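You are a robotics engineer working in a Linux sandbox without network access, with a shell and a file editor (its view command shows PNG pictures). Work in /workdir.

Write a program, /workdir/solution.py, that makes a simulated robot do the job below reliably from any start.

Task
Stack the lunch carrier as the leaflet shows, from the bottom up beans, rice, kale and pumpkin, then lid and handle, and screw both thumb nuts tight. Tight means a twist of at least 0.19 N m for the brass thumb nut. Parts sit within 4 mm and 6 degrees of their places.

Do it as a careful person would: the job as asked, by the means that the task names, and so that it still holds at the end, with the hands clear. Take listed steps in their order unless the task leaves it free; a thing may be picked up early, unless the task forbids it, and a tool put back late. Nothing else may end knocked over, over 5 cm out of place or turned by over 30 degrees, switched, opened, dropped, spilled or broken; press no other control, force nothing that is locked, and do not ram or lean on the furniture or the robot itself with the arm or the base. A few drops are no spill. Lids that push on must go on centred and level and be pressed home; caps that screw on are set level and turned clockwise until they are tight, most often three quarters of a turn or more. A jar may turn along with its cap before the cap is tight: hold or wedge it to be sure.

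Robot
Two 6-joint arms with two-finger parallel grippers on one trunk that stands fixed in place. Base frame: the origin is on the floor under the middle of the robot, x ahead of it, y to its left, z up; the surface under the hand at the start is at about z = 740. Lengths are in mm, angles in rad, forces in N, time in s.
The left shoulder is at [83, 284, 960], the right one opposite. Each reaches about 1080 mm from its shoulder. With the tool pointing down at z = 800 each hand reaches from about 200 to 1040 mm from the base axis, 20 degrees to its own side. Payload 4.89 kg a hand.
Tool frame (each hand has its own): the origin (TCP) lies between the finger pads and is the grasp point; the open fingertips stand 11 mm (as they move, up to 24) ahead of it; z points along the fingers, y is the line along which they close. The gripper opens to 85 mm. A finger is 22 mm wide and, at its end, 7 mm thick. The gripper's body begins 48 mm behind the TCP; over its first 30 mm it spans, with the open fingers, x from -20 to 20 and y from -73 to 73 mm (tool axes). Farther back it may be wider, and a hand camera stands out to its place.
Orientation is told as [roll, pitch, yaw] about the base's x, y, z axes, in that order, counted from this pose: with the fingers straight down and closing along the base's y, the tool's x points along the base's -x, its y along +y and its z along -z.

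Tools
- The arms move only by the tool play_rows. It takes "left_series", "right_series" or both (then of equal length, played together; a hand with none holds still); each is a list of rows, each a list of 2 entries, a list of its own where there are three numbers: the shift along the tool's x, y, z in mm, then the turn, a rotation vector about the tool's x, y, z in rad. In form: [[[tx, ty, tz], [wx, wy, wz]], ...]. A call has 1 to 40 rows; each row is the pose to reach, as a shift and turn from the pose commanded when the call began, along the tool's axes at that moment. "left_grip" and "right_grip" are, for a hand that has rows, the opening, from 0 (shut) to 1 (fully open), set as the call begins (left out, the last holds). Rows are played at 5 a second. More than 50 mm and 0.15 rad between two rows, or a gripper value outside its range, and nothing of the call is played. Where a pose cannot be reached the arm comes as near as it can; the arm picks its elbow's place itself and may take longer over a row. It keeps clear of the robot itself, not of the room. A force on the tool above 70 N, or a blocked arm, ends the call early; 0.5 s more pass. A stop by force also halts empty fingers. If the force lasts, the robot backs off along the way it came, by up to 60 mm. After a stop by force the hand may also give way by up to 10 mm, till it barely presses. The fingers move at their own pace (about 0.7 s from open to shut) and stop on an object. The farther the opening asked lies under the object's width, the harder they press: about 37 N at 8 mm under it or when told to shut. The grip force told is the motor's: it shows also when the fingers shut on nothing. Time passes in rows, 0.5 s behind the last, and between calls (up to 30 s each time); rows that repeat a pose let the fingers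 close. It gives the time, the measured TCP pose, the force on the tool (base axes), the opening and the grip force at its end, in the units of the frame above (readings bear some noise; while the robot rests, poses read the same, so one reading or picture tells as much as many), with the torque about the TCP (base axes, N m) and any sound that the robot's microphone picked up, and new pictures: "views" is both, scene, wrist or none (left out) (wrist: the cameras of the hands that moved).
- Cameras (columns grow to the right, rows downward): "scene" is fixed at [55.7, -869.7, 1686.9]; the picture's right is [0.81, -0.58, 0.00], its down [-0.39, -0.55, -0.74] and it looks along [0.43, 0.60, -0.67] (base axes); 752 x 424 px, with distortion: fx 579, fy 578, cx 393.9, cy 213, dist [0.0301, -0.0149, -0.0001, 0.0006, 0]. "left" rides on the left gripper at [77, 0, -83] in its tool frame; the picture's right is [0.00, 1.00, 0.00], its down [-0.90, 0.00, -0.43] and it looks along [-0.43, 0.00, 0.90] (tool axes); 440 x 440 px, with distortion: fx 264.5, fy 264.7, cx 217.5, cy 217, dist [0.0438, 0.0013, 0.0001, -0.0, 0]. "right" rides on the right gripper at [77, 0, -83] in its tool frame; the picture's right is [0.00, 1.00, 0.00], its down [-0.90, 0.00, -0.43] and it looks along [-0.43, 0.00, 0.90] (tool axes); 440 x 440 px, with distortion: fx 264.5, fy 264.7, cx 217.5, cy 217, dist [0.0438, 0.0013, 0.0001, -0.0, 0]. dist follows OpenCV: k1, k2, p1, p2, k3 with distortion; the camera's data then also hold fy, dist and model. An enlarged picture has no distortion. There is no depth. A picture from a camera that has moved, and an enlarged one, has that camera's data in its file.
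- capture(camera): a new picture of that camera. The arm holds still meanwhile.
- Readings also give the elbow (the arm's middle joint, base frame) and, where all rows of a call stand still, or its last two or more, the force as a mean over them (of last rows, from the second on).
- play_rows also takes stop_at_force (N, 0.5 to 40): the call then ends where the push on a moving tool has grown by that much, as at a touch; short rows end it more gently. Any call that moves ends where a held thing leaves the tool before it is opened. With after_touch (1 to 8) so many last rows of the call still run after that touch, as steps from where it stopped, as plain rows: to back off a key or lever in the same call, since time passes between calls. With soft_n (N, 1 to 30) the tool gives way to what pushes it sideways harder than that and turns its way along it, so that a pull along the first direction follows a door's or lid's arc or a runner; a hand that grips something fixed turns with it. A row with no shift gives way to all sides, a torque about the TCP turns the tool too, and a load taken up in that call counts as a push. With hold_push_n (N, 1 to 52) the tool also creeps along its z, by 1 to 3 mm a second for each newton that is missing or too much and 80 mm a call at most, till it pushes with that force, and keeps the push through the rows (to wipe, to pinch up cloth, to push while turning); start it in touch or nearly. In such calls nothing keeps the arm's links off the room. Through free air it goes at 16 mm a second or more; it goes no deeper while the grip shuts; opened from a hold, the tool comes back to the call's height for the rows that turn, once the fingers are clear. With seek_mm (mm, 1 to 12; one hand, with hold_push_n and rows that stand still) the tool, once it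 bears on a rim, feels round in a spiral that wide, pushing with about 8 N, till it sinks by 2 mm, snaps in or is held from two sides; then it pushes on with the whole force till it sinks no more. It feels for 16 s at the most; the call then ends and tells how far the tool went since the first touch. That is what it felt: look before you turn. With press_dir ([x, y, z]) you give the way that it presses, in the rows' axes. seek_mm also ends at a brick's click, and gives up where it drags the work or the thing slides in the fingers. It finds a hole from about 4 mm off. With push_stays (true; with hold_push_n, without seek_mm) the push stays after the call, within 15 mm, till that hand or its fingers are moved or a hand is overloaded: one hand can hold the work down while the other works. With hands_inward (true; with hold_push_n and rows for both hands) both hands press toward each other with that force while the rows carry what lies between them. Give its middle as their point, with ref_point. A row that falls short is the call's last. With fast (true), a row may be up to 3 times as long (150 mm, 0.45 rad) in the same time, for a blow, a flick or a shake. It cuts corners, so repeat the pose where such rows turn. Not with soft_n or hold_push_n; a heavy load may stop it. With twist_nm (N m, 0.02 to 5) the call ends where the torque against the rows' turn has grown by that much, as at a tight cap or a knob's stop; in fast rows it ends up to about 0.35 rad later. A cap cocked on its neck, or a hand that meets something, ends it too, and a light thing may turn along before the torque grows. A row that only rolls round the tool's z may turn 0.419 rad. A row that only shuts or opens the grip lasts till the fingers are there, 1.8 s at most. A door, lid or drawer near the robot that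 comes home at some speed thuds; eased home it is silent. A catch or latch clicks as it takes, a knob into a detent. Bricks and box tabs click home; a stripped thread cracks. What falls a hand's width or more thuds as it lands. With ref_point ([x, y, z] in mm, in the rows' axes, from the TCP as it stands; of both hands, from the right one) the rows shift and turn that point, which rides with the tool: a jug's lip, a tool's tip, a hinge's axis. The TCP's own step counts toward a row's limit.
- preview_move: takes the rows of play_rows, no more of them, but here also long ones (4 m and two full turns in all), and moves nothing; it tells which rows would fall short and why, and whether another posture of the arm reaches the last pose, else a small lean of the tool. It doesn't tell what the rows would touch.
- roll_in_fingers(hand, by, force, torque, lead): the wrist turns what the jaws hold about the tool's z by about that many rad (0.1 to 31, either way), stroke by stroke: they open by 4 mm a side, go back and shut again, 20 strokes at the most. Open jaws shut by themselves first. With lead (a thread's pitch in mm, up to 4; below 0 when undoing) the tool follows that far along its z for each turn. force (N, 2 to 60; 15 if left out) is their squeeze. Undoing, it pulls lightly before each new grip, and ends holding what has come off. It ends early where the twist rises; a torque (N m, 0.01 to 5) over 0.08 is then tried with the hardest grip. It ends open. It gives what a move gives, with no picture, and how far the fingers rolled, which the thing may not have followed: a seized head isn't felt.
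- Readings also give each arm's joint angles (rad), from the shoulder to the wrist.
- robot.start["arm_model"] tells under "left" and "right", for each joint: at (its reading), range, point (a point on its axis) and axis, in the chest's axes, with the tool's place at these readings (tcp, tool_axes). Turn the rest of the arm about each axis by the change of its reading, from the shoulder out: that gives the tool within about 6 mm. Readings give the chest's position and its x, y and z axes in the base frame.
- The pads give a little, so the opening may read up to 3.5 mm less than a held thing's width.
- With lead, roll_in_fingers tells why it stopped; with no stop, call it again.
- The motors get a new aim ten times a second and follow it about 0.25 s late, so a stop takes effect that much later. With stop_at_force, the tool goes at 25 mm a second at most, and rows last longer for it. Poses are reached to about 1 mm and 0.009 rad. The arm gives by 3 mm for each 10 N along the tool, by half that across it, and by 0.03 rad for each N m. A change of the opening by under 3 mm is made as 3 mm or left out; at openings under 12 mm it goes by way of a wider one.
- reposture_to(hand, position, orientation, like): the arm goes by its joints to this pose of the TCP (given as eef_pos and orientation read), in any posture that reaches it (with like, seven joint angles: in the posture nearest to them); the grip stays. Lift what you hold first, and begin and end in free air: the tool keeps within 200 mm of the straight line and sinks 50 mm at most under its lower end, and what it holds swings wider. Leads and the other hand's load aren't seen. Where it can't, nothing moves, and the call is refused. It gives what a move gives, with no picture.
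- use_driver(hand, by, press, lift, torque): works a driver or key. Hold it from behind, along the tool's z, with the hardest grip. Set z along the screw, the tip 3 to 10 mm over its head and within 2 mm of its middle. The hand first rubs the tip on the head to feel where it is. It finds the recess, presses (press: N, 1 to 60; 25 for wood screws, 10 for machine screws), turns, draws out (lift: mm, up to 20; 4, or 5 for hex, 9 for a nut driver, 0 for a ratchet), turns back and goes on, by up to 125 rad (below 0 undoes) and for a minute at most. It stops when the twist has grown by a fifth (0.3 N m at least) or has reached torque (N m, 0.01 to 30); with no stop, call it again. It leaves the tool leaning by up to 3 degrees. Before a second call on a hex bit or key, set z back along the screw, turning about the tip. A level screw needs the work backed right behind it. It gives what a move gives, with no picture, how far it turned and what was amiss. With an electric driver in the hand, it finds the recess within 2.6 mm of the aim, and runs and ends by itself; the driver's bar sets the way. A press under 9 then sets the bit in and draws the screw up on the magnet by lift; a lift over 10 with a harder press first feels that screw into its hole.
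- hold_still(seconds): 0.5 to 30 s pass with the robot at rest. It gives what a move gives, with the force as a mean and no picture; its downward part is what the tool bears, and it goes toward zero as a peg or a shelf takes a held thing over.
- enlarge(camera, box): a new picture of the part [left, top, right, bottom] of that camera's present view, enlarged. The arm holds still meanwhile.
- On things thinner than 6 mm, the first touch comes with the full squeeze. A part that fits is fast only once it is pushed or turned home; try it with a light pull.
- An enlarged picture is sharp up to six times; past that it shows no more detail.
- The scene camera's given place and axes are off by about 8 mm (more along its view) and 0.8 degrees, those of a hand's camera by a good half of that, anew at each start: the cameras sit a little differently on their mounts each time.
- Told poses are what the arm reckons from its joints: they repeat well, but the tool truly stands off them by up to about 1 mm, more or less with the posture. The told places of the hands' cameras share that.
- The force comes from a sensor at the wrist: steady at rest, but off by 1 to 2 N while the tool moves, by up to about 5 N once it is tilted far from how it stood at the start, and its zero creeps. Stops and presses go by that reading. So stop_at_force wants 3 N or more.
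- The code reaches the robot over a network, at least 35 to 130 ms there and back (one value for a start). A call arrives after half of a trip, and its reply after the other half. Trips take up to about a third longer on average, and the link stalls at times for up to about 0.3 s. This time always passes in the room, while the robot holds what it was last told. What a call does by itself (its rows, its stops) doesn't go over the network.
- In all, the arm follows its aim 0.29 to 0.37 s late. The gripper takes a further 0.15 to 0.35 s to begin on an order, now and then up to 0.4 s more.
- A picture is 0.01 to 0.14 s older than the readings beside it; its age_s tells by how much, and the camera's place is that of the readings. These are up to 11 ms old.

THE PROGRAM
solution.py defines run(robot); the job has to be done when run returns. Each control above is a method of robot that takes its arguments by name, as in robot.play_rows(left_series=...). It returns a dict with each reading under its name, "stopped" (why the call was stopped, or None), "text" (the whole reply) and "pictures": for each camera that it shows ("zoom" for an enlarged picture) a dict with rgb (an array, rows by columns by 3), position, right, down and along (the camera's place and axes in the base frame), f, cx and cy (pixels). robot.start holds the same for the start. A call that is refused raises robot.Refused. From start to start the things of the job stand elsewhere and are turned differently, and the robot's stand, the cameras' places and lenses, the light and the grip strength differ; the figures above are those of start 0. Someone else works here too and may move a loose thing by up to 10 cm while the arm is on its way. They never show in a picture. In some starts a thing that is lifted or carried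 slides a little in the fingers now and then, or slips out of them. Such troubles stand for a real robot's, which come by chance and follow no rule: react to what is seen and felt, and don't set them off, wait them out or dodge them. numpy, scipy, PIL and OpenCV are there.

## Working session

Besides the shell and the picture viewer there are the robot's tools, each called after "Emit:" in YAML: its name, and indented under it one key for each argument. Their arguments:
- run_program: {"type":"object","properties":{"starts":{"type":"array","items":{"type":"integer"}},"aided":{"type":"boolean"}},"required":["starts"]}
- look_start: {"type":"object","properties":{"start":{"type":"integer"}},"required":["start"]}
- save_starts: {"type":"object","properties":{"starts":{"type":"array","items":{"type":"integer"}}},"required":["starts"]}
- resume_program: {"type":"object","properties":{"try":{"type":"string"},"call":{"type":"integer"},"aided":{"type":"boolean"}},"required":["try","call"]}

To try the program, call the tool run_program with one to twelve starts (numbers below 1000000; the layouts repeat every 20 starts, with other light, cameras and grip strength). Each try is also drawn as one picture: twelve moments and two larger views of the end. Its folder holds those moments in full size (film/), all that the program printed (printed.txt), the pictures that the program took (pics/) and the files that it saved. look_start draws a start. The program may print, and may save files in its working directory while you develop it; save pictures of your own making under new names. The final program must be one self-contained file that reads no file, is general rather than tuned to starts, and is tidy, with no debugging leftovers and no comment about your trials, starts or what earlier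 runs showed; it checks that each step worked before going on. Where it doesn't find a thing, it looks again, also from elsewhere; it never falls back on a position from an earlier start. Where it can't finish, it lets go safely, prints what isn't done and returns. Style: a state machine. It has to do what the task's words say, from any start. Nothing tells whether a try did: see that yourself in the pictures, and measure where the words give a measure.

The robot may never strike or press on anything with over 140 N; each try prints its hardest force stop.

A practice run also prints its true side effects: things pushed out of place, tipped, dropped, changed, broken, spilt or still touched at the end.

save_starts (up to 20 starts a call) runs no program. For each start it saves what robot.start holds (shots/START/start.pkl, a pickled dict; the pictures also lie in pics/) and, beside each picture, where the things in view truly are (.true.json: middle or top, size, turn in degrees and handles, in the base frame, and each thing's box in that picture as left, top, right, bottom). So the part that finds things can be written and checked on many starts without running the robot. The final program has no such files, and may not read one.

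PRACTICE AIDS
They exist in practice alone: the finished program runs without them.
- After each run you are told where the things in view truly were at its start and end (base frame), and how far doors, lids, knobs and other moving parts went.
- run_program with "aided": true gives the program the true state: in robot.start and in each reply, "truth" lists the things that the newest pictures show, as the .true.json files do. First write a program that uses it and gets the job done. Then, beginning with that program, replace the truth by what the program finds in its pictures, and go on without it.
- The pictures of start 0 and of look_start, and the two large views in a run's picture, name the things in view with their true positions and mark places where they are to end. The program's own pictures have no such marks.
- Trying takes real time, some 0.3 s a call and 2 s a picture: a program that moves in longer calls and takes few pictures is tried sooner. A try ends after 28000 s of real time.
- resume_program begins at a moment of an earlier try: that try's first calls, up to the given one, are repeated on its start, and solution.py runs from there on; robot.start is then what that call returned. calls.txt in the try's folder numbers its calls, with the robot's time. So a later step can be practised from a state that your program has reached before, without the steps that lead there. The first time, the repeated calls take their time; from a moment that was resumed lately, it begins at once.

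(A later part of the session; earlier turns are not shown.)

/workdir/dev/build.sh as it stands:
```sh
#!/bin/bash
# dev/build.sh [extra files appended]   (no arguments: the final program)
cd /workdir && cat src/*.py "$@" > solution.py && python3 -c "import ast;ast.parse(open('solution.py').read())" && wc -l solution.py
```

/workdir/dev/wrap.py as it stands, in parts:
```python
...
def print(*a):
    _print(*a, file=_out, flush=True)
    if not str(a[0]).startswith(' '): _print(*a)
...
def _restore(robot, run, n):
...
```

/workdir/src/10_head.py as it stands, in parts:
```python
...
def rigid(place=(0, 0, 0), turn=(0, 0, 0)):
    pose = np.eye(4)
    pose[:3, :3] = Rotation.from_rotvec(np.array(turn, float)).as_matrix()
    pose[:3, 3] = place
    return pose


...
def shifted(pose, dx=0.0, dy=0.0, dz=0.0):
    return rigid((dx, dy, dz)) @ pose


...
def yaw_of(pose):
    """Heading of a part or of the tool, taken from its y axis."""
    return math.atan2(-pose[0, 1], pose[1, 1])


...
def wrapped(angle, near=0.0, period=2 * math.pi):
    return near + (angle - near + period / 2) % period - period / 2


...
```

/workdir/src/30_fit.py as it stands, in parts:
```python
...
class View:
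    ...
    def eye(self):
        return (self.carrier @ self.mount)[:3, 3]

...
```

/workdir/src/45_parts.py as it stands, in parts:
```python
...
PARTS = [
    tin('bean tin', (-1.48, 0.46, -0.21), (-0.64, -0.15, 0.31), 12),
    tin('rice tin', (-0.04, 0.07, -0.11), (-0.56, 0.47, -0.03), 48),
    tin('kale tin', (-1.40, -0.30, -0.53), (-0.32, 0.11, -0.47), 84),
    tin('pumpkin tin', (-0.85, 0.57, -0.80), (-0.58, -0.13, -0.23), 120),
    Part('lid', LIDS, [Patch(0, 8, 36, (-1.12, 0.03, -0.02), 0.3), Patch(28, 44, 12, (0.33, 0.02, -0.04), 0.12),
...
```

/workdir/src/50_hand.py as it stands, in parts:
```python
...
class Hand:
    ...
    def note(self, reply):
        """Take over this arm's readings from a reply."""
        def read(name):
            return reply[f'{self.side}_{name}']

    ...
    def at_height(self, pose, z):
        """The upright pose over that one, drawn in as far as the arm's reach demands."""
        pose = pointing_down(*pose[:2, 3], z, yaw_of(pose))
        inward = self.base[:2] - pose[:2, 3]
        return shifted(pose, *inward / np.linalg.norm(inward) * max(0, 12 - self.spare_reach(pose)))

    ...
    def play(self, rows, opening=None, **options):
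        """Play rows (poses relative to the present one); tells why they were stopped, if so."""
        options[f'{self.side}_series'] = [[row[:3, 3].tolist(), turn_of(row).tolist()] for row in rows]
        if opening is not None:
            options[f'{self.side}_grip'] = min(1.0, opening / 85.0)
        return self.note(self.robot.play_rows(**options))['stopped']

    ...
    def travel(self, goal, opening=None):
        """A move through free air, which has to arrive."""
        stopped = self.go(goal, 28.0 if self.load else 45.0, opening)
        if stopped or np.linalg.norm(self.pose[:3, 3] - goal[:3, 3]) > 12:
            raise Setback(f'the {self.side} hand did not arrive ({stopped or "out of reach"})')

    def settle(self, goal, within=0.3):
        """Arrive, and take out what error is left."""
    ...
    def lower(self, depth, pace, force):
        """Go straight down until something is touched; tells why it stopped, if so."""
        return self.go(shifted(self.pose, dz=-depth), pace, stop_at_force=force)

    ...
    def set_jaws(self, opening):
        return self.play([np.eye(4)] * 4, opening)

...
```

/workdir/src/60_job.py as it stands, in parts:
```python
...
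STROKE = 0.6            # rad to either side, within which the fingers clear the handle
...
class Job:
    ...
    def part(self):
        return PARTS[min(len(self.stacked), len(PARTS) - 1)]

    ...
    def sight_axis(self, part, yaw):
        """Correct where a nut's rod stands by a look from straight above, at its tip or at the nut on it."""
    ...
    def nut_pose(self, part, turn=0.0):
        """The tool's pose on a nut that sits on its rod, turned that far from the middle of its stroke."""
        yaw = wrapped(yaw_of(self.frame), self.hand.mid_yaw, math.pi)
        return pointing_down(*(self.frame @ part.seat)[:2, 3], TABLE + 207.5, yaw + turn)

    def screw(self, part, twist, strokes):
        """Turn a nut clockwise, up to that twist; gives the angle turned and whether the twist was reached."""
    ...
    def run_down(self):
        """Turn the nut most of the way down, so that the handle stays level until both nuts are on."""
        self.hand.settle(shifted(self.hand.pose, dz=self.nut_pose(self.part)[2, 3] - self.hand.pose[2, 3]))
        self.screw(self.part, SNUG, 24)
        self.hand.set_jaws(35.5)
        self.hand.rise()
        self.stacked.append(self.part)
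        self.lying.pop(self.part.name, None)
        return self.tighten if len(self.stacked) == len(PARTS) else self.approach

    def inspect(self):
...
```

```bash
cd /workdir; for s in 34 35; do echo == $s; sed -n '/set_nut first/,$p' runs/025_start$s/dev.txt | cut -c1-230; done; echo == 23; sed -n '1,200p' runs/025_start23/dev.txt | grep -n -B6 -A6 "98 mm" | cut -c1-200;  echo == 35; grep -B8 -A8 "met something" runs/025_start35/dev.txt | cut -c1-200
```

```text
== 34
   418 #265 set_nut first nut left
    lower [14.   1.5  4. ] z 952.9 F [0.5 0.1 0. ] stopped in row 8 (left hand): the force on the tool changed 
   425 #268 run_down first nut left
    screw first nut (0.13, 24) . . . 1.20/0.04/4 . . . . . . . . . . . . . . . . . . . . -> 28.79 False grip 35.1 z 944.3
   557 #319 approach second nut left
     m 
   557 #319 survey second nut left
   570 #328 list_parts second nut right
   570 #328 approach second nut right
    grip left (767.6 362.5 766.5 yaw 22.5 tilt 0.0 0.0) spare 216
     m 1.00
   577 #331 pick second nut left
    held (-0.2 -0.1 26.8 yaw 22.5 tilt -0.3 -0.0) gap 25.2 err[-0.2 0.4 0.2 0.0] m 0.97 0.90
   593 #342 align second nut left
    carrier (641.0 -77.8 740.0 yaw -10.7 tilt 0.0 0.0) err[1.0 0.2 0.0 -0.7] m 0.88 0.87 0.88 0.81 0.82
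    held (-0.1 -0.0 26.7 yaw 22.5 tilt -0.3 -0.1) gap 25.2 err[-0.4 -0.4 0.5 0.0] m 0.89
   605 #352 set_nut second nut left
    lower [14.   1.5  4. ] z 950.7 F [-0.4  1.3 -0.2] stopped in row 10 (left hand): the force on the tool changed
   613 #355 run_down second nut left
    screw second nut (0.13, 24) . . . . . . . . . . . . . . . . . . . . . . . . -> 28.79 False grip 35.3 z 945.1
   746 #406 tighten second nut left
    carrier (641.0 -78.0 740.0 yaw -10.8 tilt 0.0 0.0) err[1.0 0.0 0.0 0.2] m 0.78 0.77 0.78 0.78
    lower [25  5  5] z 947.4 F [ 1.2 -0.1  0.4] 
    screw second nut (0.13, 16) . . . . . 1.20/0.08/1 . 0.63/-0.11/1 -> 9.03 True grip 36.3 z 947.3
    carrier (640.4 -78.2 740.0 yaw -10.5 tilt 0.0 0.0) err[0.4 -0.2 0.0 0.5] m 0.78 0.78 0.77 0.84
    lower [25  5  5] z 946.9 F [ 1.  -0.5  0.3] 
    screw first nut (0.3, 16) . . . 1.20/0.08/1 1.20/0.09/1 1.20/0.13/1 1.07/-0.14/1 -> 8.26 True grip 36.2 z 946.9
    carrier (641.0 -78.3 740.0 yaw -10.8 tilt 0.0 0.0) err[1.0 -0.3 0.0 0.2] m 0.87 0.87 0.88 0.80
    lower [25  5  5] z 948.2 F [1.2 0.6 0.3] 
    screw second nut (0.3, 16) 1.19/0.25/1 0.46/-0.27/1 -> 1.66 True grip 35.2 z 948.3
    carrier (640.3 -78.2 740.0 yaw -10.3 tilt 0.0 0.0) err[0.3 -0.2 0.0 -0.3] m 0.82 0.82 0.82 0.87
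    lower [25  5  5] z 947.9 F [1.2 0.1 0.3] 
    screw first nut (0.3, 16) 0.59/-0.15/1 -> 0.59 True grip 35.7 z 947.9
   898 #484 finish second nut left
end clock 903.3 calls 486 pictures 99
== 35
   403 #247 set_nut first nut left
    lower [14.   1.5  4. ] z 953.4 F [-0.1  0.2  0.5] stopped in row 7 (left hand): the force on the tool changed 
   410 #250 run_down first nut left
    screw first nut (0.13, 24) 1.20/0.04/4 . . . . . . . . . . . . . . . . . . . . . . . -> 28.80 False grip 22.8 z 947.3
   548 #304 approach second nut left
     m 
   548 #304 survey second nut left
   561 #313 list_parts second nut right
   561 #313 approach second nut right
    grip left (607.8 272.0 766.5 yaw -22.5 tilt -0.0 -0.0) spare 358
     m 1.00
   567 #316 pick second nut left
    held (0.3 -0.4 25.9 yaw -22.5 tilt -0.0 0.1) gap 25.9 err[-0.6 0.7 0.5 0.0] m 0.93 0.92
   581 #324 align second nut left
    carrier (513.8 14.5 740.0 yaw -24.9 tilt 0.0 0.0) err[-0.2 1.5 0.0 1.1] m 0.88 0.89 0.88 0.68 0.79
    held (0.3 -0.4 25.9 yaw -22.5 tilt -0.1 0.1) gap 25.9 err[-0.5 -0.1 1.2 0.0] m 0.88
   594 #335 set_nut second nut left
    lower [14.   1.5  4. ] z 950.8 F [ 0.1 -0.3  1.3] stopped in row 9 (left hand): the force on the tool changed 
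   601 #338 run_down second nut left
    screw second nut (0.13, 24) . . . . . . . . . . . . . . . . . . . . . . . . -> 28.79 False grip 22.8 z 945.9
   736 #389 tighten second nut left
    carrier (514.5 13.8 740.0 yaw -25.3 tilt 0.0 0.0) err[0.5 0.8 0.0 0.7] m 0.86 0.85 0.85 0.76
    lower [25  5  5] z 947.3 F [ 0.4 -0.5  0.8] 
    screw second nut (0.13, 16) . . . . . . 1.20/0.11/1 0.69/-0.11/0 -> 9.09 True grip 22.8 z 947.4
    carrier (513.9 12.7 740.0 yaw -25.5 tilt 0.0 0.0) err[-0.1 -0.3 0.0 0.5] m 0.86 0.86 0.87 0.78
    lower [25  5  5] z 947.7 F [ 0.2 -0.6  0.7] 
    screw first nut (0.3, 16) . . . 1.20/0.08/1 1.20/0.10/1 1.20/0.13/2 1.20/0.18/2 1.20/0.18/3 1.20/0.20/0 1.20/0.21/1 1.20/0.22/1 1.20/0.22/1 1.20/0.22/1 1.19/0.20/0 1.20/0.20/1 1.20/0.20/0 -> 19.19 False grip 22.5 z 947.7
    carrier (514.4 13.4 740.0 yaw -26.2 tilt 0.0 0.0) err[0.4 0.4 0.0 -0.2] m 0.86 0.86 0.86 0.75
    lower [25  5  5] z 946.7 F [ 0.2 -0.3  0.8] 
    screw second nut (0.3, 16) 1.19/0.15/0 0.87/-0.01/1 -> 2.06 True grip 22.8 z 946.6
    carrier (514.6 12.9 740.0 yaw -26.7 tilt 0.0 0.0) err[0.6 -0.1 0.0 0.3] m 0.86 0.86 0.86 0.77
    lower [25  5  5] z 947.0 F [0.3 0.  1. ] 
    screw first nut (0.3, 16) 1.20/0.23/1 1.20/0.19/1 1.20/0.21/1 1.21/0.19/1 1.20/0.21/0 1.20/0.21/0 1.20/0.22/0 1.20/0.19/0 1.20/0.21/1 1.20/0.22/0 1.20/0.21/1 1.20/0.20/1 1.20/0.20/0 1.20/0.21/1 1.20/0.21/1 1.20/0.20/1 -> 19.20
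  1036 #518 finish second nut left
end clock 1041.5 calls 520 pictures 97
== 23
15-    held (-0.2 -47.7 47.8 yaw 0.2 tilt 0.1 0.6) gap 5.1 err[0.5 -0.0 1.1 -0.3] m 0.94
16-   109 #60 thread bean tin right
17-    lower [10  2  3] z 942.3 F [ 0.8  0.1 -1.5] 
18-    held (-0.2 -47.7 47.7 yaw 0.2 tilt 0.2 0.6) gap 5.1 err[0.3 -0.7 1.3 0.2] m 0.94
19-    TEXT heard: thud
20-    lower [136.3   5.    6. ] z 898.3 F [-0.2  0.3  0.3] stopped in row 10 (right hand): the held thing left the tool
21:bean tin: it stopped 98 mm over its seat
22-   114 #63 recover bean tin right
23-   117 #65 inspect bean tin right
24-     m 0.96 0.96 0.96
25-   117 #66 approach rice tin right
26-    grip right (545.7 181.5 788.0 yaw -61.3 tilt 0.0 0.0) spare 151
27-     m 0.96 0.97 0.97
== 35
    mount [0.6 3.6 2. ] [  7.6   5.1 -10.7]
    mount [ 0.9 -1.4 10.9] [-1.5  2.   4. ]
    frame (513.1 13.3 740.0 yaw -25.3 tilt -0.0 0.0) err[0.1 0.3 0.0 -0.3] m 0.80 0.93 0.93
    64 #36 list_parts bean tin left
    64 #36 approach bean tin left
    grip right (739.2 -251.8 787.9 yaw 90.1 tilt 0.0 0.0) spare 224
     m 0.96 0.96 0.97
    81 #39 pick bean tin right
bean tin: the fingers met something on their way down
    88 #43 recover bean tin right
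    92 #45 approach bean tin right
    grip right (739.5 -250.9 788.0 yaw 89.9 tilt 0.0 0.0) spare 223
     m 1.00 1.00 0.99
    93 #47 approach bean tin right
    grip right (671.5 -296.8 788.0 yaw 90.2 tilt 0.0 0.0) spare 300
     m 0.96 0.95 0.96
    96 #49 pick bean tin right
```

```bash
cd /workdir && python3 - <<'EOF'
p='/workdir/src/60_job.py'; s=open(p).read()
s=s.replace("""        self.stacked.append(self.part)
        self.lying.pop(self.part.name, None)
        return self.tighten""","""        self.lying.pop(self.part.name, None)
        self.stacked.append(self.part)
        return self.tighten""")
open(p,'w').write(s)
EOF
cat > dev/t3.py <<'EOF'


def _run(robot):
    job, name = _restore(robot, '025_start35', 389)
    hand = job.hand; I = np.eye(4)
    first, second = PARTS[-2:]
    def nut_yaw():
        tr = robot.capture(camera=hand.side)['truth']
        t = min((t for t in tr if 'nut' in t['name']), key=lambda t: np.linalg.norm(np.array(t['centre']) - hand.pose[:3, 3]))
        return t['yaw']
    def onto(part):
        job.sight_axis(part, yaw_of(job.nut_pose(part)))
        hand.travel(hand.at_height(job.nut_pose(part), hand.pose[2, 3]), 35.5)
        hand.settle(shifted(job.nut_pose(part), dz=25)); hand.lower(25, 5, 5)
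    def back(part):
        b = wrapped(yaw_of(hand.pose) - yaw_of(job.nut_pose(part, STROKE)))
        hand.play([I] * 3 + [rigid(turn=(0, 0, b * k / 4)) for k in (1, 2, 3, 4)], 35.5)
    onto(second); job.screw(second, 0.13, 16); hand.set_jaws(35.5)
    onto(first); job.screw(first, 0.3, 6)
    for n in range(4):
        back(first); z = hand.twist; y0 = nut_yaw(); hand.set_jaws(0); out = []
        for k in range(10):
            hand.play([rigid(turn=(0, 0, 0.12))]); out.append('%.2f/%.1f' % (hand.twist - z, hand.gap))
        print(' steps', z, ' '.join(out), 'turned', (y0 - nut_yaw()) % 360)
    for n in range(4):
        back(first); y0 = nut_yaw()
        r = hand.note(robot.roll_in_fingers(hand=hand.side, by=1.0, force=60, torque=0.3, **(dict(lead=1.0) if n % 2 else {})))
        print(' roll', [l for l in r['text'].split('\n') if not l.startswith(('left', 'right', 'chest', 'clock'))], 'turned', (y0 - nut_yaw()) % 360, 'yaw %.2f' % (yaw_of(hand.pose) - yaw_of(job.nut_pose(first))))
    for n in range(2):
        back(first); z = hand.twist; y0 = nut_yaw(); hand.set_jaws(0); out = []
        for k in range(10):
            hand.play([rigid(turn=(0, 0, 0.12))]); out.append('%.2f/%.1f' % (hand.twist - z, hand.gap))
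        print(' steps', z, ' '.join(out), 'turned', (y0 - nut_yaw()) % 360)
EOF
dev/build.sh dev/wrap.py dev/t3.py
```

```text
1156 solution.py
```

Emit:
resume_program:
  try: "025_start35"
  call: 389
  aided: true

```text
start 35: the program ran to its end; ended at 970 s after 150 calls; force stops 0; side effects: carrier nut1 is still touched; picture: runs/026_start35/film.png
truly, at the start (base frame, mm): lunch carrier frame middle [513.0, 13.0, 834.0], turned -25.0 degrees; blue bean tin middle [787.0, -251.0, 761.0], turned -90.0 degrees; red rice tin middle [843.0, 331.0, 761.0], turned 153.0 degrees; yellow kale tin middle [596.0, -203.0, 761.0], turned -88.0 degrees; green pumpkin tin middle [770.0, 124.0, 761.0], turned -99.0 degrees; lunch carrier lid middle [789.0, -65.0, 758.0], turned -83.0 degrees; lunch carrier handle middle [708.0, -429.0, 774.0], turned -164.0 degrees; brass thumb nut middle [610.0, 273.0, 748.0], turned 10.0 degrees; brass thumb nut middle [598.0, 400.0, 748.0], turned -97.0 degrees
truly, at the end (base frame, mm): lunch carrier frame middle [514.0, 13.0, 834.0], turned -26.0 degrees; blue bean tin middle [515.0, 14.0, 773.0], turned 153.0 degrees; red rice tin middle [515.0, 13.0, 809.0], turned 153.0 degrees; yellow kale tin middle [515.0, 13.0, 845.0], turned -27.0 degrees; green pumpkin tin middle [515.0, 12.0, 881.0], turned -27.0 degrees; lunch carrier lid middle [514.0, 13.0, 913.0], turned -27.0 degrees; lunch carrier handle middle [513.0, 13.0, 944.0], turned 153.0 degrees; brass thumb nut middle [452.0, 44.0, 926.0], turned -35.0 degrees; brass thumb nut middle [576.0, -17.0, 926.0], turned -149.0 degrees; lunch carrier leaflet middle [968.0, -16.0, 873.0], turned -91.0 degrees
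end clock 970.2 calls 150 pictures 4
```

```bash
cd /workdir && cat runs/026_start35/dev.txt | cut -c1-420
```

```text
    carrier (514.5 13.8 740.0 yaw -25.3 tilt 0.0 0.0) err[0.5 0.8 0.0 0.7] m 0.86 0.86 0.87 0.76
    lower [25  5  5] z 947.1 F [ 0.2 -0.6  0.8] 
    screw second nut (0.13, 16) . . . . . . 1.20/0.10/1 0.52/-0.07/1 -> 8.92 True grip 22.9 z 947.5
    carrier (513.9 12.9 740.0 yaw -25.6 tilt 0.0 0.0) err[-0.1 -0.1 0.0 0.4] m 0.89 0.89 0.89 0.81
    lower [25  5  5] z 948.0 F [ 0.2 -0.4  1. ] 
    screw first nut (0.3, 6) 1.20/0.04/3 . . 1.20/0.09/0 . 1.20/0.11/1 -> 7.19 False grip 23.1 z 947.6
 steps 0.0 0.12/25.1 0.11/25.1 0.10/25.1 0.11/25.1 0.14/25.1 0.15/25.1 0.15/25.1 0.17/25.1 0.17/25.1 0.18/25.1 turned 68.0
 steps 0.0 0.16/25.1 0.18/25.1 0.18/25.1 0.24/25.1 0.24/25.1 0.24/25.1 0.27/25.1 0.26/25.1 0.22/25.7 0.15/25.9 turned 46.0
 steps 0.01 0.15/25.9 0.10/25.7 0.10/25.1 0.29/25.7 0.20/25.9 0.12/25.9 0.01/25.7 0.23/25.1 0.22/25.7 0.15/25.9 turned 0.0
 steps 0.0 0.17/25.9 0.10/25.7 0.08/25.1 0.30/25.7 0.19/25.9 0.13/25.9 0.03/25.7 0.27/25.1 0.21/25.7 0.15/25.9 turned 0.0
 roll ['fingers rolled: 0.995', 'strokes: 1'] turned 0.0 yaw -0.40
 roll ['fingers rolled: 0.995', 'strokes: 1'] turned 0.0 yaw -0.40
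 roll ['fingers rolled: 0.995', 'strokes: 1'] turned 0.0 yaw -0.41
 roll ['fingers rolled: 0.995', 'strokes: 1'] turned 0.0 yaw -0.40
 steps 0.02 0.13/25.9 0.08/25.9 0.04/25.1 0.28/25.7 0.18/25.9 0.12/25.9 0.05/25.7 0.21/25.1 0.22/25.7 0.13/25.9 turned 0.0
 steps 0.01 0.18/25.9 0.10/25.9 0.08/25.1 0.28/25.7 0.20/25.9 0.12/25.9 0.00/25.7 0.21/25.1 0.21/25.7 0.14/25.9 turned 0.0
end clock 970.2 calls 150 pictures 4
```

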